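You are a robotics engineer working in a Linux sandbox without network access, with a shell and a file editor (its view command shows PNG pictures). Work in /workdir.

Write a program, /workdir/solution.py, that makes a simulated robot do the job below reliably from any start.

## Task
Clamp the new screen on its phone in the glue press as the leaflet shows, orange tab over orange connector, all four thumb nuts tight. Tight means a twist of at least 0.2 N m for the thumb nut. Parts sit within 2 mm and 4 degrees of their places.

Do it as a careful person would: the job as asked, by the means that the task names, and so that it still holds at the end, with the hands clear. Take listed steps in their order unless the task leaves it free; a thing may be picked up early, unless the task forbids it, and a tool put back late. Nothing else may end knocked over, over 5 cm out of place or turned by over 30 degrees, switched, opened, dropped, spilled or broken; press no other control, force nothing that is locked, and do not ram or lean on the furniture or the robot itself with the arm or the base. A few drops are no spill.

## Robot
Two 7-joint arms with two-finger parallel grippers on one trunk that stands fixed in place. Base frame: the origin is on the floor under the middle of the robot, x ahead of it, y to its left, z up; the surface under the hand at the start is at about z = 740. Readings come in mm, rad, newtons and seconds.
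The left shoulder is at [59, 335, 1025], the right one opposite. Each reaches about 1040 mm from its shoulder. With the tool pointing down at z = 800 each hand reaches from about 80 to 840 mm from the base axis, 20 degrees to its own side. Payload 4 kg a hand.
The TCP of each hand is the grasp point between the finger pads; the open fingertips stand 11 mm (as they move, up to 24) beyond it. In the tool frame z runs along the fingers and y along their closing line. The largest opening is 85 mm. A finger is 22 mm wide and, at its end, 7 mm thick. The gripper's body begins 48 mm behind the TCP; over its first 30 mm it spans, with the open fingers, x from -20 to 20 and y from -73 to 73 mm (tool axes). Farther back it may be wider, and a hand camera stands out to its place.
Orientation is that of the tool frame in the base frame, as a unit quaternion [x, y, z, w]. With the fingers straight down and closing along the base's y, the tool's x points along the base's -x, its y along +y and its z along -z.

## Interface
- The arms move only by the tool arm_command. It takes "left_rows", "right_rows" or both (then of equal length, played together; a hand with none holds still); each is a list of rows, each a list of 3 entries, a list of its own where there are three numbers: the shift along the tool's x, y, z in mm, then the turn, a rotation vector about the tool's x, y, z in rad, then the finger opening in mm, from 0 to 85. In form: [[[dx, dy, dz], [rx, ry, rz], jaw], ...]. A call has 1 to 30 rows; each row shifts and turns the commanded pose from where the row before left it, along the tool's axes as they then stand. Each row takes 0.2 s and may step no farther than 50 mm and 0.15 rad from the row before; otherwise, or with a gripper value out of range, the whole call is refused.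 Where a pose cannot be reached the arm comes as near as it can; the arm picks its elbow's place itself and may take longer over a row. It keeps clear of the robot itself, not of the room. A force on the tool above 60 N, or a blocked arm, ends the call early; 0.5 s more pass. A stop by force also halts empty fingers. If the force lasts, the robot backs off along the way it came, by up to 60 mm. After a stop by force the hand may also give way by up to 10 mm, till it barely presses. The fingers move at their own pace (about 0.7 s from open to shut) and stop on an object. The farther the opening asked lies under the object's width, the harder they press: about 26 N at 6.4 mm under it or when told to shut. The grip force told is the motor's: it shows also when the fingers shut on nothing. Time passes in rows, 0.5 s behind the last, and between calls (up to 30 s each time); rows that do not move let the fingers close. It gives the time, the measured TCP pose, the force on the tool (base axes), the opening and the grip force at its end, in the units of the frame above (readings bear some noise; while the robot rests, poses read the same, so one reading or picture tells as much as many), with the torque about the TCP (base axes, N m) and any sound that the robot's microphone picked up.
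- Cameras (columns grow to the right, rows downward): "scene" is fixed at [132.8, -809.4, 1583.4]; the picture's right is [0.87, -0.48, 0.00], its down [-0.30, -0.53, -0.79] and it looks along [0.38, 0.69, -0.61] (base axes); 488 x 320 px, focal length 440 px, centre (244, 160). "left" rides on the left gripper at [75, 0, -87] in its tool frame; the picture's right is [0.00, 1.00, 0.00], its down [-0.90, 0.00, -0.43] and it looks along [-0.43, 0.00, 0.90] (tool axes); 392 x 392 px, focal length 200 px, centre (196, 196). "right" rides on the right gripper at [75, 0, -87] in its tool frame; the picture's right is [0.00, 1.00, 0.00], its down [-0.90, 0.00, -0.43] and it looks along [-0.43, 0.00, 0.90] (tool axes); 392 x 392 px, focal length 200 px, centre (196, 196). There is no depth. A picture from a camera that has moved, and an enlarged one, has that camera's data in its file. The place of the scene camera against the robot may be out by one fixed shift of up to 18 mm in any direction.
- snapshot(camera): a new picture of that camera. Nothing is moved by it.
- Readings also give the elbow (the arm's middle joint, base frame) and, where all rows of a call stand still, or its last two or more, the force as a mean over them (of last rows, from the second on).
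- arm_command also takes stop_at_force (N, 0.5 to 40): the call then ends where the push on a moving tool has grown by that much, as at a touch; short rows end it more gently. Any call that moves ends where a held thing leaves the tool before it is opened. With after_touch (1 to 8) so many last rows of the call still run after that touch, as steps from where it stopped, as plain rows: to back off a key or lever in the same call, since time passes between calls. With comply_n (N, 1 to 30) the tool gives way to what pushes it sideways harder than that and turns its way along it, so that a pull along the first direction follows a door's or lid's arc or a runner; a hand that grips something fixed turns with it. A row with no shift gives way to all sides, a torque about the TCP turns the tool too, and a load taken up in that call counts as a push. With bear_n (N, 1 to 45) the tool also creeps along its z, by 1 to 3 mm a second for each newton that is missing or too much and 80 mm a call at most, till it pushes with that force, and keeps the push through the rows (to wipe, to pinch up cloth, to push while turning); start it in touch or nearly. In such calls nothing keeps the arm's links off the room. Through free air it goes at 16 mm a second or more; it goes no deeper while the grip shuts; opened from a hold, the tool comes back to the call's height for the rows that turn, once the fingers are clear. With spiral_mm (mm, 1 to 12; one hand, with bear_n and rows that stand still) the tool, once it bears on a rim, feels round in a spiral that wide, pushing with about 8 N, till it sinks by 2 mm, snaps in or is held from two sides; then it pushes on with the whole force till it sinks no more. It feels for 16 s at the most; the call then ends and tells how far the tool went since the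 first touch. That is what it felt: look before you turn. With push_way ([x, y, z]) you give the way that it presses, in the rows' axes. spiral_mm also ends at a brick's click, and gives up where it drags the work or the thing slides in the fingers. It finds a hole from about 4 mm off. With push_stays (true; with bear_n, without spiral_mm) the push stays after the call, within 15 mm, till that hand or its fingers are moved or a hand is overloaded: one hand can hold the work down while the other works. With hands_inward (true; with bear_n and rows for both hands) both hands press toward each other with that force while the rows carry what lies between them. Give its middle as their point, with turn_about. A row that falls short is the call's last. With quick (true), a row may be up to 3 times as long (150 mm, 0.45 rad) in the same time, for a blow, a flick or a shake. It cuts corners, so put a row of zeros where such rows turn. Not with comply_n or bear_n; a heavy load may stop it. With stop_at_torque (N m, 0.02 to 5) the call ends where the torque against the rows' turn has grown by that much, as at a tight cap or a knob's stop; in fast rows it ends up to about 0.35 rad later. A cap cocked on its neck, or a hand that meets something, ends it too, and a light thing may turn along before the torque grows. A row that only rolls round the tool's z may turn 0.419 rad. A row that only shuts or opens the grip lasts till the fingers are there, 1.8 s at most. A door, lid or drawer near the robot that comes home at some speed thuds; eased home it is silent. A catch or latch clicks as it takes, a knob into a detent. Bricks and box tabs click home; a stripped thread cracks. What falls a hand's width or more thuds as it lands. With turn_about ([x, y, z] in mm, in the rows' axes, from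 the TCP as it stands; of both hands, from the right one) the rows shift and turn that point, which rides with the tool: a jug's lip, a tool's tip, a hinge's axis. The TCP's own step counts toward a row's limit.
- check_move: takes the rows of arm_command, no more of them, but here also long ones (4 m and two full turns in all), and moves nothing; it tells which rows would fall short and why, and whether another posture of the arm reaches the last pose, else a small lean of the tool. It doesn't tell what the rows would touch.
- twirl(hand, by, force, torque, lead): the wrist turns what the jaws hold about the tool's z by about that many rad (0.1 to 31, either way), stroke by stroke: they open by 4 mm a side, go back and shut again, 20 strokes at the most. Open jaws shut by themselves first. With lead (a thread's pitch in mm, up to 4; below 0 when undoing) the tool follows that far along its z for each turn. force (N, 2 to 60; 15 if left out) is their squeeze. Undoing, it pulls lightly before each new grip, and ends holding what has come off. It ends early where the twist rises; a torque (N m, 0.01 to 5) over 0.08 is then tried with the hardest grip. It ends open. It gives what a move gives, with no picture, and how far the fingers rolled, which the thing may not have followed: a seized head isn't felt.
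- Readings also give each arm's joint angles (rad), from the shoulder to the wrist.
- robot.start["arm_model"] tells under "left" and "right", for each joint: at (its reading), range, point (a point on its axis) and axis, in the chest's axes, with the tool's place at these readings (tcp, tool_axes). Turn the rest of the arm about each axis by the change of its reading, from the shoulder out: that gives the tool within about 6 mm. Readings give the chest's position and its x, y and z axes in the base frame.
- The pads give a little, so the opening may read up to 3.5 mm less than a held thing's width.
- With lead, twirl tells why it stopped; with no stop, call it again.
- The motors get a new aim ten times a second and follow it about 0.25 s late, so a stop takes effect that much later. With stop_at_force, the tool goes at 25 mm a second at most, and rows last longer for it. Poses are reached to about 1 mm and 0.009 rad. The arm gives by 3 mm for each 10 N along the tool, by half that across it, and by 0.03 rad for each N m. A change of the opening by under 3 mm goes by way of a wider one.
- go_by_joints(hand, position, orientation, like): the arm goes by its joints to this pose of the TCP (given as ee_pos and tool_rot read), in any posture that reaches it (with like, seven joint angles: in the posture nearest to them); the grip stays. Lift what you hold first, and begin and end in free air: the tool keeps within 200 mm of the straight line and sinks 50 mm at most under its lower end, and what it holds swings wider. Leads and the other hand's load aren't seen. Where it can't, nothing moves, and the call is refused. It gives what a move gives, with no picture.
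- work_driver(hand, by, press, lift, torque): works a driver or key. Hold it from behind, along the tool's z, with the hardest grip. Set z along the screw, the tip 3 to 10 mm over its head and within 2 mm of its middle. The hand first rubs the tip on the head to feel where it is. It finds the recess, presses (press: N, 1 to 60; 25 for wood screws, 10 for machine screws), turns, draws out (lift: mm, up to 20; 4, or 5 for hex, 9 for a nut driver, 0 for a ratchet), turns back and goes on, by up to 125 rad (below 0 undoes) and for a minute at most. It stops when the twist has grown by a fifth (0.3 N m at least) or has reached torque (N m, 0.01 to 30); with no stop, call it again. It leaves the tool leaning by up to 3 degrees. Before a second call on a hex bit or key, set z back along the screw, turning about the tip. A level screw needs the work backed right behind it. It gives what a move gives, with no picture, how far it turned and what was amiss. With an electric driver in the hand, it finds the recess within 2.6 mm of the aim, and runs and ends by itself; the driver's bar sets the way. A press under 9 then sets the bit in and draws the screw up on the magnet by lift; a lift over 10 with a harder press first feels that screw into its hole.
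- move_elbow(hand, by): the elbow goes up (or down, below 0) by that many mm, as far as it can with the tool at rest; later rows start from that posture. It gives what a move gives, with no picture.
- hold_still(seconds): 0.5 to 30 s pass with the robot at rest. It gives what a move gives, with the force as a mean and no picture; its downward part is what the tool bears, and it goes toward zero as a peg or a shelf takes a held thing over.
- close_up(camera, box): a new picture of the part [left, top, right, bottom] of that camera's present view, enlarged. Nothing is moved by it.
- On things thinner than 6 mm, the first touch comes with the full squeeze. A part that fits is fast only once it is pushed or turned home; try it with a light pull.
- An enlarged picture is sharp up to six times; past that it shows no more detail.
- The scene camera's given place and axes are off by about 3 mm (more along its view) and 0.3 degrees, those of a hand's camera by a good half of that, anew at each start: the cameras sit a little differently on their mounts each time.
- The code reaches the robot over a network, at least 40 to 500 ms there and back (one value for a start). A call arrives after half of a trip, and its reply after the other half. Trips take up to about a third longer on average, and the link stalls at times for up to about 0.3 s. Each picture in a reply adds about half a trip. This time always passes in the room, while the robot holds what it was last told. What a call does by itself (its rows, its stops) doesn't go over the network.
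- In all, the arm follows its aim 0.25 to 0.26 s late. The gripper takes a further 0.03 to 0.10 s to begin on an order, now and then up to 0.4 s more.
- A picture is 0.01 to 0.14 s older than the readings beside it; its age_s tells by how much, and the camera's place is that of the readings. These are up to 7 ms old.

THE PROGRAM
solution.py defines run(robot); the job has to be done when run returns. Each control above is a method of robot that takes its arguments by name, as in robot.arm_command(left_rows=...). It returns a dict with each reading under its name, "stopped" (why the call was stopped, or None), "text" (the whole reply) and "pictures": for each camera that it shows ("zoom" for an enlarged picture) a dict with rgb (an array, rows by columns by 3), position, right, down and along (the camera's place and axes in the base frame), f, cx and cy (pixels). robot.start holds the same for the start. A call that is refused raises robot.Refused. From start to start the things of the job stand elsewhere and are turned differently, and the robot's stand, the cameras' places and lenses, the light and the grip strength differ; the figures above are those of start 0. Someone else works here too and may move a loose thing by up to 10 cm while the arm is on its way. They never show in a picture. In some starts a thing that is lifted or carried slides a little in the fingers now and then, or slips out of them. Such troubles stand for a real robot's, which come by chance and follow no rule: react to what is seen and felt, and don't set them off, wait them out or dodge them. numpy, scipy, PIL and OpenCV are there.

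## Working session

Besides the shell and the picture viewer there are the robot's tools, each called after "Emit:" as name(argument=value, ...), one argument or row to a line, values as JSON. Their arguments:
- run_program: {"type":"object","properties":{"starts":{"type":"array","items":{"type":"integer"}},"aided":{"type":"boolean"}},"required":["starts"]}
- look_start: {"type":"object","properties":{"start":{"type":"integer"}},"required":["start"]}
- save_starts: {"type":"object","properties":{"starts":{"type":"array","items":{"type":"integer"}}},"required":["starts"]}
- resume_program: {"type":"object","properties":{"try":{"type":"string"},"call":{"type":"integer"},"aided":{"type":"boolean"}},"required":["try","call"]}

Start 0 reads:
time_s: 0.0
left_ee_pos: [481.8, 251.0, 1024.0]
left_tool_rot: [0.0, 1.0, 0.0, 0.0]
left_contact_force: [0.0, -1.2, 0.5]
left_wrist_torque: [0.01, 0.03, 0.04]
left_grip_width: 85.3
left_grip_force: 0.1
left_joint angles: [-0.204, 0.363, -0.546, 1.543, 0.194, 1.29, 2.775]
left_elbow: [201.2, 366.6, 1418.1]
right_ee_pos: [453.5, -75.8, 1070.3]
right_tool_rot: [0.001, 1.0, 0.001, 0.0]
right_contact_force: [0.2, -0.3, 0.2]
right_wrist_torque: [0.01, -0.01, -0.01]
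right_grip_width: 85.2
right_grip_force: 0.0
right_joint angles: [0.377, 0.4, -0.304, 1.297, 0.117, 1.461, 2.47]
right_elbow: [213.3, -277.9, 1412.5]
chest position: [-0.2, 0.0, 1024.8]
chest axes: [[1.0, -0.0002, 0.0], [0.0002, 1.0, 0.0], [0.0, 0.0, 1.0]]
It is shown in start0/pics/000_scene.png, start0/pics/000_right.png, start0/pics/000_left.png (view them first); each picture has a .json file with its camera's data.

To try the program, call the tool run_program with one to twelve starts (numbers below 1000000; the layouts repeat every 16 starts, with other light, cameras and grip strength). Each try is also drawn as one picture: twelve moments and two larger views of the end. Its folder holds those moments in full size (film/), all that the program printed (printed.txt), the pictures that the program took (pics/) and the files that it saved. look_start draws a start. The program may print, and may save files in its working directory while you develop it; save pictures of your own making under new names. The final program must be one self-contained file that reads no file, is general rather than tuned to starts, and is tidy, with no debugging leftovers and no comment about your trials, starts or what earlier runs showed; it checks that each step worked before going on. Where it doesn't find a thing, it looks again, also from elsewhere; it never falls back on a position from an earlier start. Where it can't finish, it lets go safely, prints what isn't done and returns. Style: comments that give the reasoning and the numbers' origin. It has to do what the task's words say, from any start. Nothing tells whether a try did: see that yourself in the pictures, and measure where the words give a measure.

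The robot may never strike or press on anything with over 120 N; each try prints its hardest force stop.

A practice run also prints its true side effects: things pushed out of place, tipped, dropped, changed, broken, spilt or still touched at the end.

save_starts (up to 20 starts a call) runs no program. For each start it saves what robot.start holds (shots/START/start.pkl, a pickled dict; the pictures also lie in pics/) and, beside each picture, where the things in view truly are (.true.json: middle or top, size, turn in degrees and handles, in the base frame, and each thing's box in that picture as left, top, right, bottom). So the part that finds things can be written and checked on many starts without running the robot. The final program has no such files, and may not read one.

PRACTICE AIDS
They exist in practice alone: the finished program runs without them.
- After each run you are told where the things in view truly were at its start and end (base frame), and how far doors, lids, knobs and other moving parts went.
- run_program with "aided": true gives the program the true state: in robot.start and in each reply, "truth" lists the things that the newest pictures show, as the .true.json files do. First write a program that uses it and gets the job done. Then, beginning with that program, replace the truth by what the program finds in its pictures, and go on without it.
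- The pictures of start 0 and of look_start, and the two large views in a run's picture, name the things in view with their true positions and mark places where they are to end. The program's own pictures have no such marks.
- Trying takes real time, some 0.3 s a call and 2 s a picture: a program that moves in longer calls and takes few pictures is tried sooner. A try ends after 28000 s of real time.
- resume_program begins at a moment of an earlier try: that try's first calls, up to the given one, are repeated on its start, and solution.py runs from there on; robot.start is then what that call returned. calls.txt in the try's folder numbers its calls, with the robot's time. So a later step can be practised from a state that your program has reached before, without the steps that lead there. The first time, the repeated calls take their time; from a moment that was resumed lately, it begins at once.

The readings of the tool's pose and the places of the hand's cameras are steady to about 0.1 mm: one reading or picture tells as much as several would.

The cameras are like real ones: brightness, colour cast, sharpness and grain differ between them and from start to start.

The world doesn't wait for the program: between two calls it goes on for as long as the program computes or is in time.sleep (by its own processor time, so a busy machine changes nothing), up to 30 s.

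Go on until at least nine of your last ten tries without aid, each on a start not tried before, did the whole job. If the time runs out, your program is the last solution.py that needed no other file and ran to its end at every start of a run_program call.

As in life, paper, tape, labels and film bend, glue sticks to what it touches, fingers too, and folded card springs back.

```bash
cd /workdir; ls -laR . | head -50; for f in start0/pics/*.json; do echo $f; cat $f; echo; done; nproc; free -g; python3 -c "import cv2, scipy, numpy, PIL; print(cv2.__version__, scipy.__version__, numpy.__version__, PIL.__version__)"
```

```text
.:
total 16
drwxr-xr-x  4 agent agent 4096 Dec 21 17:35 .
drwxr-xr-x 22 root  root  4096 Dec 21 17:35 ..
drwxr-xr-x  2 agent agent 4096 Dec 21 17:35 pics
drwxr-xr-x  3 agent agent 4096 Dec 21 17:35 start0

./pics:
total 8
drwxr-xr-x 2 agent agent 4096 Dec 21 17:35 .
drwxr-xr-x 4 agent agent 4096 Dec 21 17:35 ..

./start0:
total 12
drwxr-xr-x 3 agent agent 4096 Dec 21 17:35 .
drwxr-xr-x 4 agent agent 4096 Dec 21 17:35 ..
drwxr-xr-x 2 agent agent 4096 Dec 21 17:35 pics

./start0/pics:
total 656
drwxr-xr-x 2 agent agent   4096 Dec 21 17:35 .
drwxr-xr-x 3 agent agent   4096 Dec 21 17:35 ..
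-rw-r--r-- 1 agent agent    192 Jan  1  1970 000_left.json
-rw-r--r-- 1 agent agent 196155 Jan  1  1970 000_left.png
-rw-r--r-- 1 agent agent    189 Jan  1  1970 000_right.json
-rw-r--r-- 1 agent agent 210489 Jan  1  1970 000_right.png
-rw-r--r-- 1 agent agent    196 Jan  1  1970 000_scene.json
-rw-r--r-- 1 agent agent 238857 Jan  1  1970 000_scene.png
start0/pics/000_left.json
{"position": [406.8, 249.8, 1111.5], "right": [0.0008, 1.0, 0.001], "down": [0.9028, -0.0013, 0.4299], "along": [0.4299, 0.0005, -0.9028], "f": 200.1, "cx": 196.0, "cy": 196.0, "age_s": 0.055}
start0/pics/000_right.json
{"position": [377.9, -76.0, 1157.9], "right": [0.0017, 1.0, 0.0027], "down": [0.9029, -0.0027, 0.43], "along": [0.43, 0.0016, -0.9029], "f": 200.1, "cx": 196.0, "cy": 196.0, "age_s": 0.054}
start0/pics/000_scene.json
{"position": [132.8, -809.4, 1583.4], "right": [0.8745, -0.485, 0.0], "down": [-0.2967, -0.5349, -0.7911], "along": [0.3837, 0.6918, -0.6117], "f": 439.6, "cx": 244.0, "cy": 160.0, "age_s": 0.049}
2
               total        used        free      shared  buff/cache   available
Mem:               3           0           3           0           0           3
Swap:              0           0           0
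4.12.0 1.16.1 2.3.5 12.3.0
```

View /workdir/start0/pics/000_scene.png

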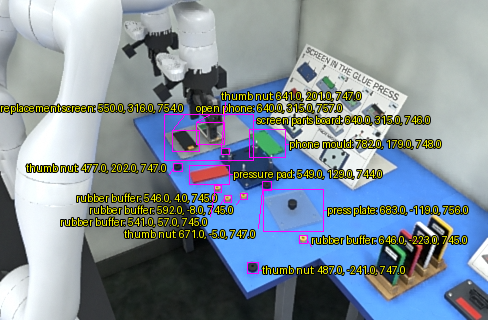

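View /workdir/start0/pics/000_right.png

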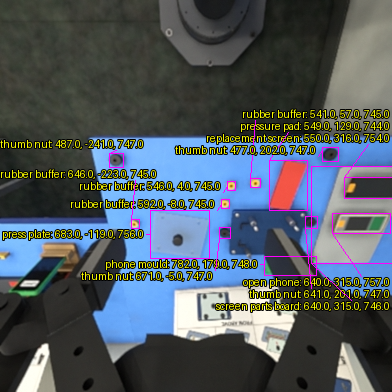

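View /workdir/start0/pics/000_left.png

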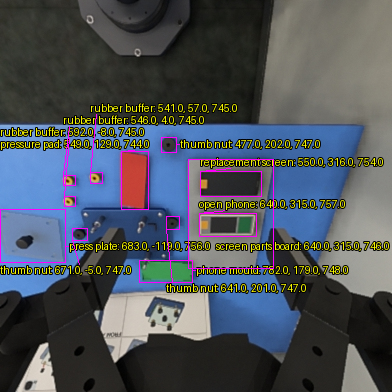

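Emit:
save_starts(
  starts=[0,1,2,3,4,5,6,7,8,9,10,11,12,13,14,15],
)

```text
shots/0: start.pkl, pics/000_scene.true.json, pics/000_right.true.json, pics/000_left.true.json
shots/1: start.pkl, pics/000_scene.true.json, pics/000_right.true.json, pics/000_left.true.json
shots/2: start.pkl, pics/000_scene.true.json, pics/000_right.true.json, pics/000_left.true.json
shots/3: start.pkl, pics/000_scene.true.json, pics/000_right.true.json, pics/000_left.true.json
shots/4: start.pkl, pics/000_scene.true.json, pics/000_right.true.json, pics/000_left.true.json
shots/5: start.pkl, pics/000_scene.true.json, pics/000_right.true.json, pics/000_left.true.json
shots/6: start.pkl, pics/000_scene.true.json, pics/000_right.true.json, pics/000_left.true.json
shots/7: start.pkl, pics/000_scene.true.json, pics/000_right.true.json, pics/000_left.true.json
shots/8: start.pkl, pics/000_scene.true.json, pics/000_right.true.json, pics/000_left.true.json
shots/9: start.pkl, pics/000_scene.true.json, pics/000_right.true.json, pics/000_left.true.json
shots/10: start.pkl, pics/000_scene.true.json, pics/000_right.true.json, pics/000_left.true.json
shots/11: start.pkl, pics/000_scene.true.json, pics/000_right.true.json, pics/000_left.true.json
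shots/12: start.pkl, pics/000_scene.true.json, pics/000_right.true.json, pics/000_left.true.json
shots/13: start.pkl, pics/000_scene.true.json, pics/000_right.true.json, pics/000_left.true.json
shots/14: start.pkl, pics/000_scene.true.json, pics/000_right.true.json, pics/000_left.true.json
shots/15: start.pkl, pics/000_scene.true.json, pics/000_right.true.json, pics/000_left.true.json
```

```bash
cd /workdir; cat > solution.py <<'EOF'
from PIL import Image
import pprint
def run(robot):
    s=robot.start
    pprint.pprint({k:v for k,v in s.items() if k!='pictures'})
    print(dir(robot))
    for i,box in enumerate([[280,35,430,195],[285,40,365,120],[345,55,425,135],[280,90,360,170],[330,110,410,190],[160,100,290,200],[180,150,330,280]]):
        r=robot.close_up(camera='scene',box=box)
        print(r['text'], {k:v for k,v in r['pictures']['zoom'].items() if k!='rgb'}, r['pictures']['zoom']['rgb'].shape)
    for box in [[180,150,280,250],[70,190,190,290],[50,140,180,220]]:
        r=robot.close_up(camera='left',box=box)
        print(r['text'], {k:v for k,v in r['pictures']['zoom'].items() if k!='rgb'}, r['pictures']['zoom']['rgb'].shape)
EOF
```

```text
(no output)
```

Emit:
run_program(
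  starts=[0],
  aided=true,
)

```text
start 0: the program ran to its end; ended at 3 s after 10 calls; force stops 0; side effects: none; picture: runs/002_start0/film.png
truly, at the start (base frame, mm): phone mould middle [782.0, 179.0, 748.0], turned -89.0 degrees; open phone middle [640.0, 315.0, 757.0], turned -90.0 degrees; replacement screen middle [550.0, 316.0, 754.0], turned -90.0 degrees; pressure pad middle [549.0, 129.0, 744.0], turned 171.0 degrees; press plate middle [683.0, -119.0, 756.0], turned -100.0 degrees; rubber buffer middle [592.0, -8.0, 745.0], turned -31.0 degrees; rubber buffer middle [546.0, 4.0, 745.0], turned 49.0 degrees; rubber buffer middle [646.0, -223.0, 745.0], turned 11.0 degrees; rubber buffer middle [541.0, 57.0, 745.0], turned 112.0 degrees; thumb nut middle [477.0, 202.0, 747.0], turned 96.0 degrees; thumb nut middle [641.0, 201.0, 747.0], turned -168.0 degrees; thumb nut middle [487.0, -241.0, 747.0], turned 176.0 degrees; thumb nut middle [671.0, -5.0, 747.0], turned -110.0 degrees; screen parts board middle [640.0, 315.0, 746.0], turned -90.0 degrees
truly, at the end (base frame, mm): phone mould middle [782.0, 179.0, 748.0], turned -89.0 degrees; open phone middle [640.0, 315.0, 757.0], turned -90.0 degrees; replacement screen middle [550.0, 316.0, 754.0], turned -90.0 degrees; pressure pad middle [549.0, 129.0, 744.0], turned 171.0 degrees; press plate middle [683.0, -119.0, 756.0], turned -100.0 degrees; rubber buffer middle [592.0, -8.0, 745.0], turned -31.0 degrees; rubber buffer middle [546.0, 4.0, 745.0], turned 49.0 degrees; rubber buffer middle [646.0, -223.0, 745.0], turned 11.0 degrees; rubber buffer middle [541.0, 57.0, 745.0], turned 112.0 degrees; thumb nut middle [477.0, 202.0, 747.0], turned 96.0 degrees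; thumb nut middle [641.0, 201.0, 747.0], turned -168.0 degrees; thumb nut middle [487.0, -241.0, 747.0], turned 176.0 degrees; thumb nut middle [671.0, -5.0, 747.0], turned -110.0 degrees; screen parts board middle [640.0, 315.0, 746.0], turned -90.0 degrees
 -0.7911]), 'along': array([ 0.3837,  0.6918, -0.6117]), 'f': 1758.4, 'cx': -80.0, 'cy': 480.0, 'age_s': 0.046} (320, 488, 3)
4.00 times; it has an f, cx and cy of its own {'position': array([ 132.8, -809.4, 1583.4]), 'right': array([ 0.8745, -0.485 ,  0.    ]), 'down': array([-0.2967, -0.5349, -0.7911]), 'along': array([ 0.3837,  0.6918, -0.6117]), 'f': 1758.4, 'cx': -320.0, 'cy': 420.0, 'age_s': 0.027} (320, 488, 3)
4.00 times; it has an f, cx and cy of its own {'position': array([ 132.8, -809.4, 1583.4]), 'right': array([ 0.8745, -0.485 ,  0.    ]), 'down': array([-0.2967, -0.5349, -0.7911]), 'along': array([ 0.3837,  0.6918, -0.6117]), 'f': 1758.4, 'cx': -60.0, 'cy': 280.0, 'age_s': 0.031} (320, 488, 3)
4.00 times; it has an f, cx and cy of its own {'position': array([ 132.8, -809.4, 1583.4]), 'right': array([ 0.8745, -0.485 ,  0.    ]), 'down': array([-0.2967, -0.5349, -0.7911]), 'along': array([ 0.3837,  0.6918, -0.6117]), 'f': 1758.4, 'cx': -260.0, 'cy': 200.0, 'age_s': 0.025} (320, 488, 3)
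3.20 times; it has an f, cx and cy of its own {'position': array([ 132.8, -809.4, 1583.4]), 'right': array([ 0.8745, -0.485 ,  0.    ]), 'down': array([-0.2967, -0.5349, -0.7911]), 'along': array([ 0.3837,  0.6918, -0.6117]), 'f': 1406.7, 'cx': 304.8, 'cy': 192.0, 'age_s': 0.039} (320, 488, 3)
2.46 times; it has an f, cx and cy of its own {'position': array([ 132.8, -809.4, 1583.4]), 'right': array([ 0.8745, -0.485 ,  0.    ]), 'down': array([-0.2967, -0.5349, -0.7911]), 'along': array([ 0.3837,  0.6918, -0.6117]), 'f': 1082.1, 'cx': 216.9, 'cy': 24.6, 'age_s': 0.033} (320, 488, 3)
3.92 times; it has an f, cx and cy of its own {'position': array([ 406.8,  249.8, 1111.5]), 'right': array([7.e-04, 1.e+00, 1.e-03]), 'down': array([ 0.9028, -0.0011,  0.43  ]), 'along': array([ 4.300e-01,  6.000e-04, -9.028e-01]), 'f': 784.2, 'cx': 62.7, 'cy': 180.3, 'age_s': 0.043} (392, 392, 3)
3.27 times; it has an f, cx and cy of its own {'position': array([ 406.8,  249.8, 1111.5]), 'right': array([6.e-04, 1.e+00, 1.e-03]), 'down': array([ 0.9028, -0.0011,  0.43  ]), 'along': array([ 4.300e-01,  6.000e-04, -9.028e-01]), 'f': 653.5, 'cx': 411.6, 'cy': 52.3, 'age_s': 0.024} (392, 392, 3)
3.01 times; it has an f, cx and cy of its own {'position': array([ 406.8,  249.8, 1111.5]), 'right': array([6.e-04, 1.e+00, 1.e-03]), 'down': array([ 0.9028, -0.0011,  0.43  ]), 'along': array([ 4.300e-01,  6.000e-04, -9.028e-01]), 'f': 603.3, 'cx': 440.2, 'cy': 244.2, 'age_s': 0.038} (392, 392, 3)
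```

```bash
cd /workdir; ls -R runs | head -80; head -c 9000 runs/002_start0/printed.txt; cat shots/0/pics/000_left.true.json
```

```text
runs:
002_start0

runs/002_start0:
calls.txt
film
film.png
pics
printed.txt
solution.py

runs/002_start0/film:
00_0s.png
01_0s.png
02_0s.png
03_0s.png
04_0s.png
05_0s.png
06_3s.png
07_3s.png
08_3s.png
09_3s.png
10_3s.png
11_3s.png

runs/002_start0/pics:
000_left.json
000_left.png
000_right.json
000_right.png
000_scene.json
000_scene.png
001_zoom.json
001_zoom.png
002_zoom.json
002_zoom.png
003_zoom.json
003_zoom.png
004_zoom.json
004_zoom.png
005_zoom.json
005_zoom.png
006_zoom.json
006_zoom.png
007_zoom.json
007_zoom.png
008_zoom.json
008_zoom.png
009_zoom.json
009_zoom.png
010_zoom.json
010_zoom.png
{'arm_model': {'left': {'at': [-0.20473,
                               0.3625,
                               -0.54664,
                               1.54287,
                               0.19286,
                               1.29032,
                               2.77542],
                        'axis': [[0.0, 0.0, -1.0],
                                 [-0.2034, 0.9791, 0.0],
                                 [0.3471, 0.0721, 0.935],
                                 [0.3021, 0.9353, -0.1843],
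                                 [0.8972, -0.3443, -0.2766],
                                 [0.3583, 0.9336, 0.0],
                                 [0.0002, -0.0001, -1.0]],
                        'point': [[60.0, 330.0, -128.4],
                                  [58.9, 335.3, 0.0],
                                  [130.6, 356.7, 196.7],
                                  [201.7, 365.9, 394.6],
                                  [386.8, 288.2, 338.1],
                                  [481.8, 251.5, 308.8],
                                  [481.8, 251.3, 141.4]],
                        'range': [[-3.05433, 3.05433],
                                  [-2.19911, 2.19911],
                                  [-3.05433, 3.05433],
                                  [0.03491, 2.53073],
                                  [-3.05433, 3.05433],
                                  [-2.04204, 2.04204],
                                  [-3.05433, 3.05433]],
                        'slides': [False,
                                   False,
                                   False,
                                   False,
                                   False,
                                   False,
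                                   False],
                        'tcp': [481.8, 251.3, -0.7],
                        'tool_axes': [[-1.0, 0.0002, -0.0002],
                                      [0.0002, 1.0, -0.0001],
                                      [0.0002, -0.0001, -1.0]]},
               'right': {'at': [0.37629,
                                0.40003,
                                -0.30421,
                                1.29661,
                                0.11676,
                                1.46136,
                                2.46982],
                         'axis': [[0.0, 0.0, 1.0],
                                  [-0.3674, 0.93, 0.0],
                                  [-0.3623, -0.1431, -0.921],
                                  [-0.6072, 0.7859, 0.1167],
                                  [-0.7788, -0.6178, 0.1083],
                                  [-0.6214, 0.7835, 0.001],
                                  [-0.0001, -0.0013, 1.0]],
                         'point': [[60.0, -330.0, -128.4],
                                   [62.0, -335.0, 0.0],
                                   [140.5, -310.8, 193.8],
                                   [212.9, -275.7, 388.3],
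                                   [371.3, -141.9, 366.4],
                                   [453.7, -76.3, 355.0],
                                   [453.6, -76.0, 187.5]],
                         'range': [[-3.05433, 3.05433],
                                   [-2.19911, 2.19911],
                                   [-3.05433, 3.05433],
                                   [0.03491, 2.53073],
                                   [-3.05433, 3.05433],
                                   [-2.04204, 2.04204],
                                   [-3.05433, 3.05433]],
                         'slides': [False,
                                    False,
                                    False,
                                    False,
                                    False,
                                    False,
                                    False],
                         'tcp': [453.6, -75.8, 45.5],
                         'tool_axes': [[-1.0, 0.0012, -0.0001],
                                       [0.0012, 1.0, 0.0013],
                                       [0.0001, 0.0013, -1.0]]}},
 'chest axes': [[1.0, -0.0002, 0.0], [0.0002, 1.0, 0.0], [0.0, 0.0, 1.0]],
 'chest position': [-0.2, 0.0, 1024.8],
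 'left_contact_force': [0.0, -1.2, 0.5],
 'left_ee_pos': [481.8, 251.0, 1024.0],
 'left_elbow': [201.2, 366.6, 1418.1],
 'left_grip_force': 0.1,
 'left_grip_width': 85.3,
 'left_joint angles': [-0.204, 0.363, -0.546, 1.543, 0.194, 1.29, 2.775],
 'left_tool_rot': [0.0, 1.0, 0.0, 0.0],
 'left_wrist_torque': [0.01, 0.03, 0.04],
 'right_contact_force': [0.2, -0.3, 0.2],
 'right_ee_pos': [453.5, -75.8, 1070.3],
 'right_elbow': [213.3, -277.9, 1412.5],
 'right_grip_force': 0.0,
 'right_grip_width': 85.2,
 'right_joint angles': [0.377, 0.4, -0.304, 1.297, 0.117, 1.461, 2.47],
 'right_tool_rot': [0.001, 1.0, 0.001, 0.0],
 'right_wrist_torque': [0.01, -0.01, -0.01],
 'stopped': None,
 'text': 'time_s: 0.0\n'
         'left_ee_pos: [481.8, 251.0, 1024.0]\n'
         'left_tool_rot: [0.0, 1.0, 0.0, 0.0]\n'
         'left_contact_force: [0.0, -1.2, 0.5]\n'
         'left_wrist_torque: [0.01, 0.03, 0.04]\n'
         'left_grip_width: 85.3\n'
         'left_grip_force: 0.1\n'
         'left_joint angles: [-0.204, 0.363, -0.546, 1.543, 0.194, 1.29, '
         '2.775]\n'
         'left_elbow: [201.2, 366.6, 1418.1]\n'
         'right_ee_pos: [453.5, -75.8, 1070.3]\n'
         'right_tool_rot: [0.001, 1.0, 0.001, 0.0]\n'
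         'right_contact_force: [0.2, -0.3, 0.2]\n'
         'right_wrist_torque: [0.01, -0.01, -0.01]\n'
         'right_grip_width: 85.2\n'
         'right_grip_force: 0.0\n'
         'right_joint angles: [0.377, 0.4, -0.304, 1.297, 0.117, 1.461, 2.47]\n'
         'right_elbow: [213.3, -277.9, 1412.5]\n'
         'chest position: [-0.2, 0.0, 1024.8]\n'
         'chest axes: [[1.0, -0.0002, 0.0], [0.0002, 1.0, 0.0], [0.0, 0.0, '
         '1.0]]',
 'time_s': 0.0,
 'truth': [{'centre': [782.0, 179.0, 748.0],
            'foot_top_z': [740.0, 756.0],
            'name': 'phone mould',
            'size': [126.0, 60.0, 10.0],
            'tilt': 3,
            'yaw': -89.0},
           {'centre': [640.0, 315.0, 757.0],
            'foot_top_z': [753.0, 761.0],
            'name': 'open phone',
            'size': [116.0, 52.0, 8.0],
            'tilt': 0,
            'yaw': -90.0},
           {'centre': [550.0, 316.0, 754.0],
            'foot_top_z': [753.0, 756.0],
            'name': 'replacement screen',
            'size': [113.0, 49.0, 3.0],
            'tilt': 0,
            'yaw': -90.0},
           {'centre': [549.0, 129.0, 744.0],
            'foot_top_z': [740.0, 749.0],
            'name': 'pressure pad',
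            'size': [112.0, 48.0, 9.0],
            'tilt': 0,
            'yaw': 171.0},
           {'centre': [683.0, -119.0, 756.0],
            'foot_top_z': [740.0, 772.0],
            'name': 'press plate',
            'size': [132.0, 120.0, 32.0],
            'tilt': 0,
            'yaw': -100.0},
           {'centre': [592.0, -8.0, 745.0],
            'foot_top_z': [740.0, 750.0],
            'name': 'rubber buffer',
            'size': [18.0, 18.0, 10.0],
            'tilt': 0,
            'yaw': -31.0},
           {'centre': [546.0, 4.0, 745.0],
            'foot_top_z': [740.0, 750.0],
            'name': 'rubber buffer',
            'size': [18.0, 18.0, 10.0],
            'tilt': 0,
            'yaw': 49.0},
           {'centre': [646.0, -223.0, 745.0],
            'foot_top_z': [740.0, 750.0],
            'name': 'rubber buffer',
            'size': [18.0, 18.0, 10.0],
            'tilt': 0,
            'yaw': 11.0},
           {'centre': [541.0, 57.0, 745.0],
            'foot_top_z': [740.0, 750.0],
            'name': 'rubber buffer',
            'size': [18.0, 18.0, 10.0],
            'tilt': 0,
            'yaw': 112.0},
           {'centre': [477.0, 202.0, 747.0],
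            'foot_top_z': [740.0, 754.0],
            'name': 'thumb nut',
            'size': [26.0, 26.0, 14.0],
            'tilt': 0,
            'yaw': 96.0},
           {'centre': [641.0, 201.0, 747.0],
            'foot_top_z': [740.0, 754.0],
            'name': 'thumb nut',
            'size': [26.0, 26.0, 14.0],
            'tilt': 0,
            'yaw': -168.0},
           {'centre': [487.0, -241.0, 747.0],
            'foot_top_z': [740.0, 754.0],
            'name': 'thumb nut',
            'size': [26.0, 26.0, 14.0],
            'tilt': 0,
            'yaw': 176.0},
           {'centre': [671.0, -5.0, 747.0],
            'foot_top_z': [740.0, 754.0],
            'name': 'thumb nut',
            'size': [26.0, 26.0, 14.0],
            'tilt': 0,
            'yaw': -110.0},
           {'centre': [640.0, 315.0, 746.0],
            'foot_top_z': [740.0, 753.0],
            'name': 'screen parts board',
            'size': [160.0, 270.0, 13.0],
            'tilt': 0,
            'yaw': -90.0}]}
['Refused', '__class__', '__delattr__', '__dict__', '__dir__', '__doc__', '__eq__', '__firstlineno__', '__format__', '__ge__', '__getattr__', '__getattrib{"time_s": 0.0, "things": [{"name": "phone mould", "centre": [782.0, 179.0, 748.0], "size": [126.0, 60.0, 10.0], "yaw": -89.0, "tilt": 3, "foot_top_z": [740.0, 756.0], "box": [139, 260, 192, 282]}, {"name": "open phone", "centre": [640.0, 315.0, 757.0], "size": [116.0, 52.0, 8.0], "yaw": -90.0, "tilt": 0, "foot_top_z": [753.0, 761.0], "box": [199, 213, 256, 236]}, {"name": "replacement screen", "centre": [550.0, 316.0, 754.0], "size": [113.0, 49.0, 3.0], "yaw": -90.0, "tilt": 0, "foot_top_z": [753.0, 756.0], "box": [200, 171, 261, 196]}, {"name": "pressure pad", "centre": [549.0, 129.0, 744.0], "size": [112.0, 48.0, 9.0],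 "yaw": 171.0, "tilt": 0, "foot_top_z": [740.0, 749.0], "box": [121, 151, 148, 209]}, {"name": "press plate", "centre": [683.0, -119.0, 756.0], "size": [132.0, 120.0, 32.0], "yaw": -100.0, "tilt": 0, "foot_top_z": [740.0, 772.0], "box": [0, 209, 65, 262]}, {"name": "rubber buffer", "centre": [592.0, -8.0, 745.0], "size": [18.0, 18.0, 10.0], "yaw": -31.0, "tilt": 0, "foot_top_z": [740.0, 750.0], "box": [64, 196, 75, 206]}, {"name": "rubber buffer", "centre": [546.0, 4.0, 745.0], "size": [18.0, 18.0, 10.0], "yaw": 49.0, "tilt": 0, "foot_top_z": [740.0, 750.0], "box": [63, 175, 75, 185]}, {"name": "rubber buffer", "centre": [646.0, -223.0, 745.0], "size": [18.0, 18.0, 10.0], "yaw": 11.0, "tilt": 0, "foot_top_z": [740.0, 750.0]}, {"name": "rubber buffer", "centre": [541.0, 57.0, 745.0], "size": [18.0, 18.0, 10.0], "yaw": 112.0, "tilt": 0, "foot_top_z": [740.0, 750.0], "box": [90, 172, 102, 183]}, {"name": "thumb nut", "centre": [477.0, 202.0, 747.0], "size": [26.0, 26.0, 14.0], "yaw": 96.0, "tilt": 0, "foot_top_z": [740.0, 754.0], "box": [161, 137, 176, 152]}, {"name": "thumb nut", "centre": [641.0, 201.0, 747.0], "size": [26.0, 26.0, 14.0], "yaw": -168.0, "tilt": 0, "foot_top_z": [740.0, 754.0], "box": [166, 216, 179, 229]}, {"name": "thumb nut", "centre": [487.0, -241.0, 747.0], "size": [26.0, 26.0, 14.0], "yaw": 176.0, "tilt": 0, "foot_top_z": [740.0, 754.0]}, {"name": "thumb nut", "centre": [671.0, -5.0, 747.0], "size": [26.0, 26.0, 14.0], "yaw": -110.0, "tilt": 0, "foot_top_z": [740.0, 754.0], "box": [72, 228, 87, 240]}, {"name": "screen parts board", "centre": [640.0, 315.0, 746.0], "size": [160.0, 270.0, 13.0], "yaw": -90.0, "tilt": 0, "foot_top_z": [740.0, 753.0], "box": [188, 159, 273, 268]}]}
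```

```bash
cd /workdir; cat > mont.py <<'EOF'
import sys
from PIL import Image
def mont(files,out,cols=3,scale=1.0):
    ims=[Image.open(f).convert('RGB') if isinstance(f,str) else f for f in files]
    ims=[i.resize((int(i.width*scale),int(i.height*scale)),Image.LANCZOS) for i in ims]
    w=max(i.width for i in ims);h=max(i.height for i in ims)
    rows=(len(ims)+cols-1)//cols
    M=Image.new('RGB',(w*cols,h*rows))
    for k,i in enumerate(ims): M.paste(i,((k%cols)*w,(k//cols)*h))
    M.save(out)
if __name__=='__main__':
    mont(sys.argv[4:],sys.argv[1],int(sys.argv[2]),float(sys.argv[3]))
EOF
python3 mont.py pics/m1.png 2 1.6 runs/002_start0/pics/00[1-5]_zoom.png runs/002_start0/pics/006_zoom.png;python3 mont.py pics/m2.png 3 1.3 runs/002_start0/pics/00[89]_zoom.png runs/002_start0/pics/010_zoom.png
```

```text
(no output)
```

View /workdir/pics/m1.png

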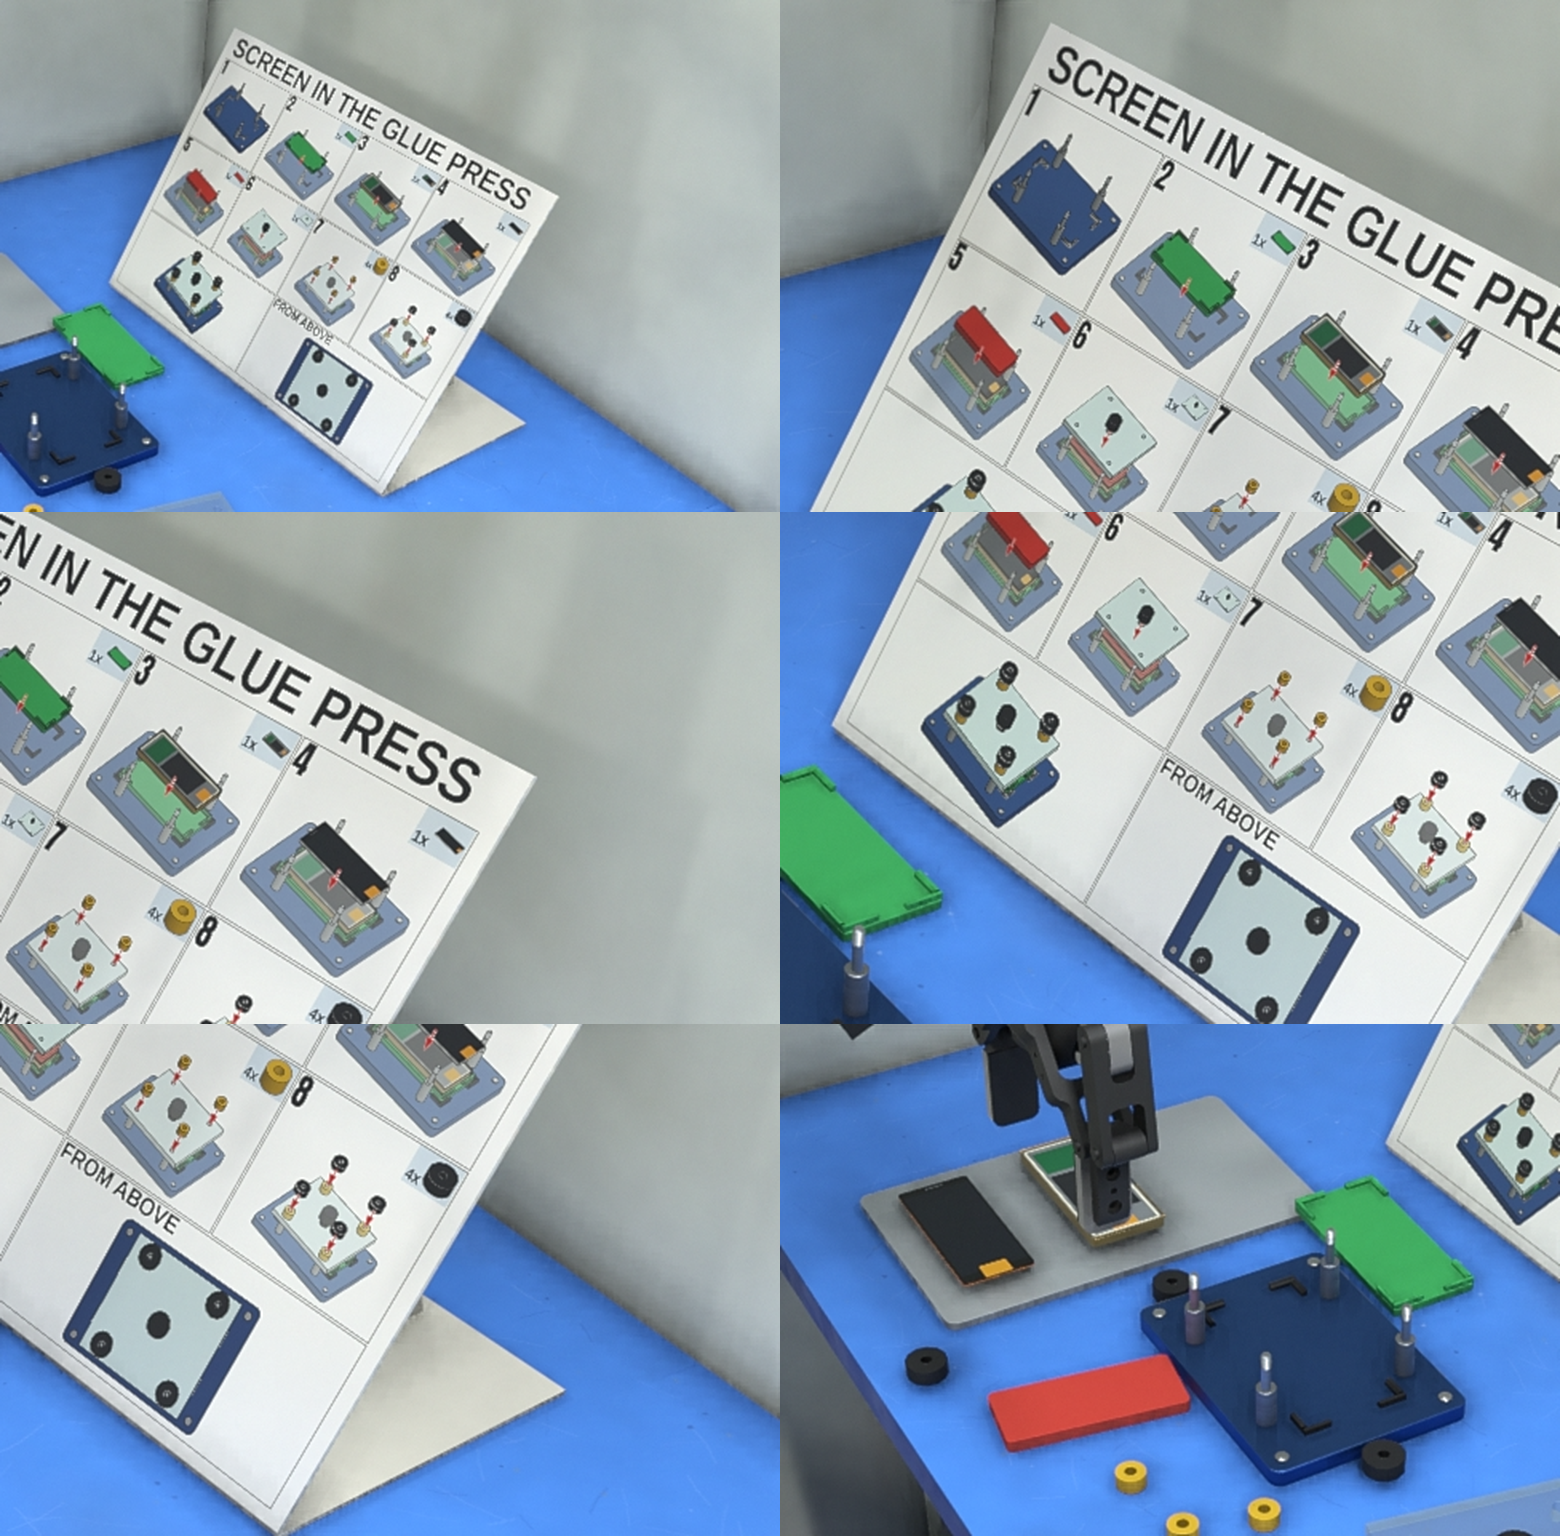

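View /workdir/pics/m2.png

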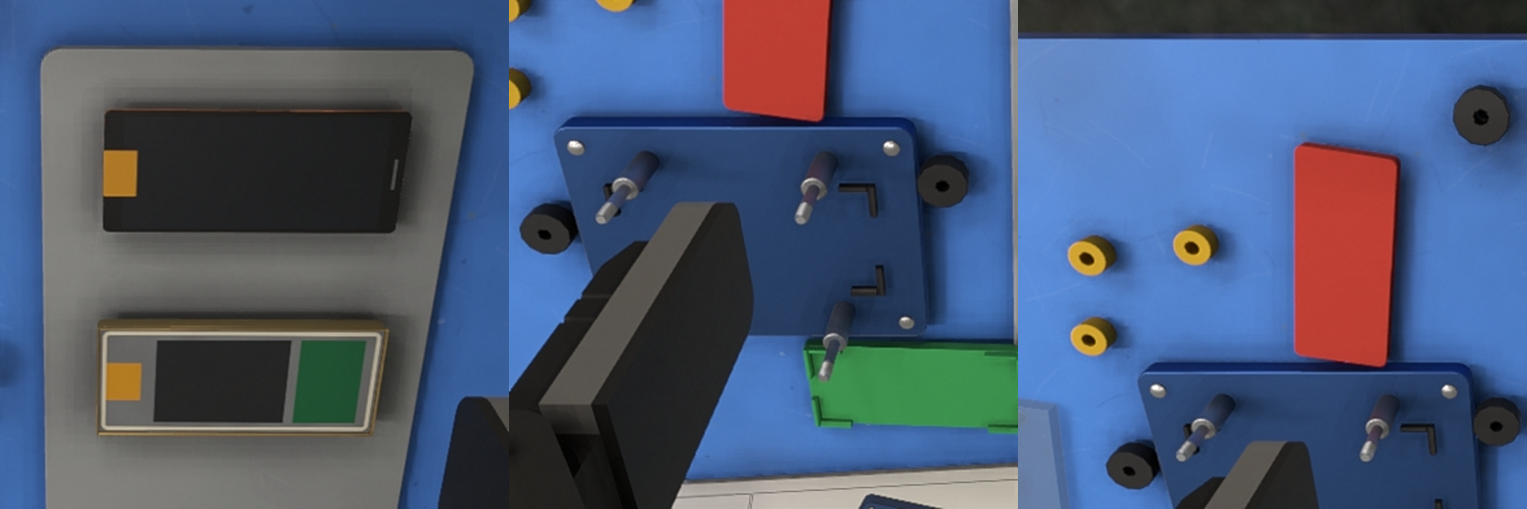

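```bash
cd /workdir; python3 - <<'EOF'
import pickle,json,numpy as np
from PIL import Image
from mont import mont
S=[pickle.load(open(f'shots/{i}/start.pkl','rb')) for i in range(16)]
for c in ['scene','left','right']:
    mont([Image.fromarray(s['pictures'][c]['rgb']) for s in S],f'pics/all_{c}.png',4,1.0)
for i,s in enumerate(S):
    T={}
    for c in ['scene','left','right']:
        for t in json.load(open(f'shots/{i}/pics/000_{c}.true.json'))['things']:
            T[(t['name'],tuple(t['centre']))]=t
    print(i,s['left_ee_pos'],s['right_ee_pos'],s['chest position'],s['pictures']['scene']['position'])
    for k,t in sorted(T.items()): print('    ',t['name'],t['centre'],t['size'],t['yaw'],t['tilt'],t['foot_top_z'])
    if i>2: break
EOF
```

```text
0 [481.8, 251.0, 1024.0] [453.5, -75.8, 1070.3] [-0.2, 0.0, 1024.8] [ 132.8 -809.4 1583.4]
     open phone [640.0, 315.0, 757.0] [116.0, 52.0, 8.0] -90.0 0 [753.0, 761.0]
     phone mould [782.0, 179.0, 748.0] [126.0, 60.0, 10.0] -89.0 3 [740.0, 756.0]
     press plate [683.0, -119.0, 756.0] [132.0, 120.0, 32.0] -100.0 0 [740.0, 772.0]
     pressure pad [549.0, 129.0, 744.0] [112.0, 48.0, 9.0] 171.0 0 [740.0, 749.0]
     replacement screen [550.0, 316.0, 754.0] [113.0, 49.0, 3.0] -90.0 0 [753.0, 756.0]
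     rubber buffer [541.0, 57.0, 745.0] [18.0, 18.0, 10.0] 112.0 0 [740.0, 750.0]
     rubber buffer [546.0, 4.0, 745.0] [18.0, 18.0, 10.0] 49.0 0 [740.0, 750.0]
     rubber buffer [592.0, -8.0, 745.0] [18.0, 18.0, 10.0] -31.0 0 [740.0, 750.0]
     rubber buffer [646.0, -223.0, 745.0] [18.0, 18.0, 10.0] 11.0 0 [740.0, 750.0]
     screen parts board [640.0, 315.0, 746.0] [160.0, 270.0, 13.0] -90.0 0 [740.0, 753.0]
     thumb nut [477.0, 202.0, 747.0] [26.0, 26.0, 14.0] 96.0 0 [740.0, 754.0]
     thumb nut [487.0, -241.0, 747.0] [26.0, 26.0, 14.0] 176.0 0 [740.0, 754.0]
     thumb nut [641.0, 201.0, 747.0] [26.0, 26.0, 14.0] -168.0 0 [740.0, 754.0]
     thumb nut [671.0, -5.0, 747.0] [26.0, 26.0, 14.0] -110.0 0 [740.0, 754.0]
1 [496.1, 300.9, 1001.0] [445.2, -115.0, 1069.2] [0.1, -0.1, 1024.8] [ 233.   108.5 1733.9]
     loan phone [678.0, -375.0, 814.0] [58.0, 9.0, 124.0] -90.0 0 [752.0, 876.0]
     open phone [582.0, 383.0, 757.0] [116.0, 52.0, 8.0] -81.0 0 [753.0, 761.0]
     phone mould [702.0, 378.0, 751.0] [126.0, 60.0, 10.0] 98.0 0 [746.0, 755.0]
     press plate [679.0, -14.0, 756.0] [132.0, 120.0, 32.0] 94.0 0 [740.0, 772.0]
     pressure pad [481.0, 99.0, 744.0] [112.0, 48.0, 9.0] -24.0 0 [740.0, 749.0]
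     replacement screen [493.0, 369.0, 754.0] [113.0, 49.0, 3.0] -81.0 0 [753.0, 756.0]
     rubber buffer [453.0, 212.0, 745.0] [18.0, 18.0, 10.0] 87.0 0 [740.0, 750.0]
     rubber buffer [557.0, -171.0, 745.0] [18.0, 18.0, 10.0] 116.0 0 [740.0, 750.0]
     rubber buffer [605.0, -129.0, 745.0] [18.0, 18.0, 10.0] 14.0 0 [740.0, 750.0]
     rubber buffer [715.0, -140.0, 745.0] [18.0, 18.0, 10.0] 29.0 0 [740.0, 750.0]
     screen parts board [582.0, 383.0, 746.0] [160.0, 270.0, 13.0] -81.0 0 [740.0, 753.0]
     thumb nut [478.0, -189.0, 747.0] [26.0, 26.0, 14.0] 26.0 0 [740.0, 754.0]
     thumb nut [490.0, -91.0, 747.0] [26.0, 26.0, 14.0] -177.0 0 [740.0, 754.0]
     thumb nut [557.0, -103.0, 747.0] [26.0, 26.0, 14.0] -16.0 0 [740.0, 754.0]
     thumb nut [714.0, 178.0, 747.0] [26.0, 26.0, 14.0] -127.0 0 [740.0, 754.0]
2 [491.8, 231.3, 1046.6] [443.1, -123.2, 1075.1] [-0.1, 0.1, 1024.8] [ 245.7 -545.6 1434.9]
     open phone [653.0, 343.0, 757.0] [116.0, 52.0, 8.0] -99.0 0 [753.0, 761.0]
     phone mould [538.0, 186.0, 745.0] [126.0, 60.0, 10.0] 161.0 0 [740.0, 749.0]
     press plate [737.0, -134.0, 756.0] [132.0, 120.0, 32.0] -61.0 0 [740.0, 772.0]
     pressure pad [497.0, 66.0, 744.0] [112.0, 48.0, 9.0] 77.0 0 [740.0, 749.0]
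     replacement screen [564.0, 357.0, 754.0] [113.0, 49.0, 3.0] -99.0 0 [753.0, 756.0]
     rubber buffer [503.0, -152.0, 745.0] [18.0, 18.0, 10.0] 96.0 0 [740.0, 750.0]
     rubber buffer [587.0, -72.0, 745.0] [18.0, 18.0, 10.0] 147.0 0 [740.0, 750.0]
     rubber buffer [599.0, -205.0, 745.0] [18.0, 18.0, 10.0] 146.0 0 [740.0, 750.0]
     rubber buffer [787.0, 72.0, 745.0] [18.0, 18.0, 10.0] 71.0 0 [740.0, 750.0]
     screen parts board [653.0, 343.0, 746.0] [160.0, 270.0, 13.0] -99.0 0 [740.0, 753.0]
     thumb nut [503.0, -103.0, 747.0] [26.0, 26.0, 14.0] 35.0 0 [740.0, 754.0]
     thumb nut [607.0, 0.0, 747.0] [26.0, 26.0, 14.0] 136.0 0 [740.0, 754.0]
     thumb nut [608.0, -131.0, 747.0] [26.0, 26.0, 14.0] -92.0 0 [740.0, 754.0]
     thumb nut [770.0, 117.0, 747.0] [26.0, 26.0, 14.0] 91.0 0 [740.0, 754.0]
3 [533.8, 415.7, 1058.9] [521.1, -154.0, 1026.7] [0.1, 0.1, 1024.7] [ 350.4  118.2 1844.6]
     loan phone [678.0, -425.0, 814.0] [58.0, 9.0, 124.0] -90.0 0 [752.0, 876.0]
     loan phone [726.0, -425.0, 814.0] [58.0, 9.0, 124.0] -90.0 0 [752.0, 876.0]
     open phone [557.0, 364.0, 757.0] [116.0, 52.0, 8.0] -95.0 0 [753.0, 761.0]
     phone mould [698.0, 438.0, 750.0] [126.0, 60.0, 10.0] -176.0 8 [740.0, 760.0]
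     press plate [723.0, -200.0, 756.0] [132.0, 120.0, 32.0] -69.0 0 [740.0, 772.0]
     pressure pad [493.0, 178.0, 744.0] [112.0, 48.0, 9.0] -132.0 0 [740.0, 749.0]
     replacement screen [467.0, 372.0, 754.0] [113.0, 49.0, 3.0] -95.0 0 [753.0, 756.0]
     rubber buffer [437.0, -216.0, 745.0] [18.0, 18.0, 10.0] 77.0 0 [740.0, 750.0]
     rubber buffer [531.0, -52.0, 745.0] [18.0, 18.0, 10.0] -17.0 0 [740.0, 750.0]
     rubber buffer [614.0, -39.0, 745.0] [18.0, 18.0, 10.0] -69.0 0 [740.0, 750.0]
     rubber buffer [698.0, 190.0, 745.0] [18.0, 18.0, 10.0] -103.0 0 [740.0, 750.0]
     screen parts board [557.0, 364.0, 746.0] [160.0, 270.0, 13.0] -95.0 0 [740.0, 753.0]
     thumb nut [538.0, -176.0, 747.0] [26.0, 26.0, 14.0] -47.0 0 [740.0, 754.0]
     thumb nut [584.0, -121.0, 747.0] [26.0, 26.0, 14.0] -145.0 0 [740.0, 754.0]
     thumb nut [701.0, -22.0, 747.0] [26.0, 26.0, 14.0] -49.0 0 [740.0, 754.0]
     thumb nut [733.0, 77.0, 747.0] [26.0, 26.0, 14.0] -4.0 0 [740.0, 754.0]
```

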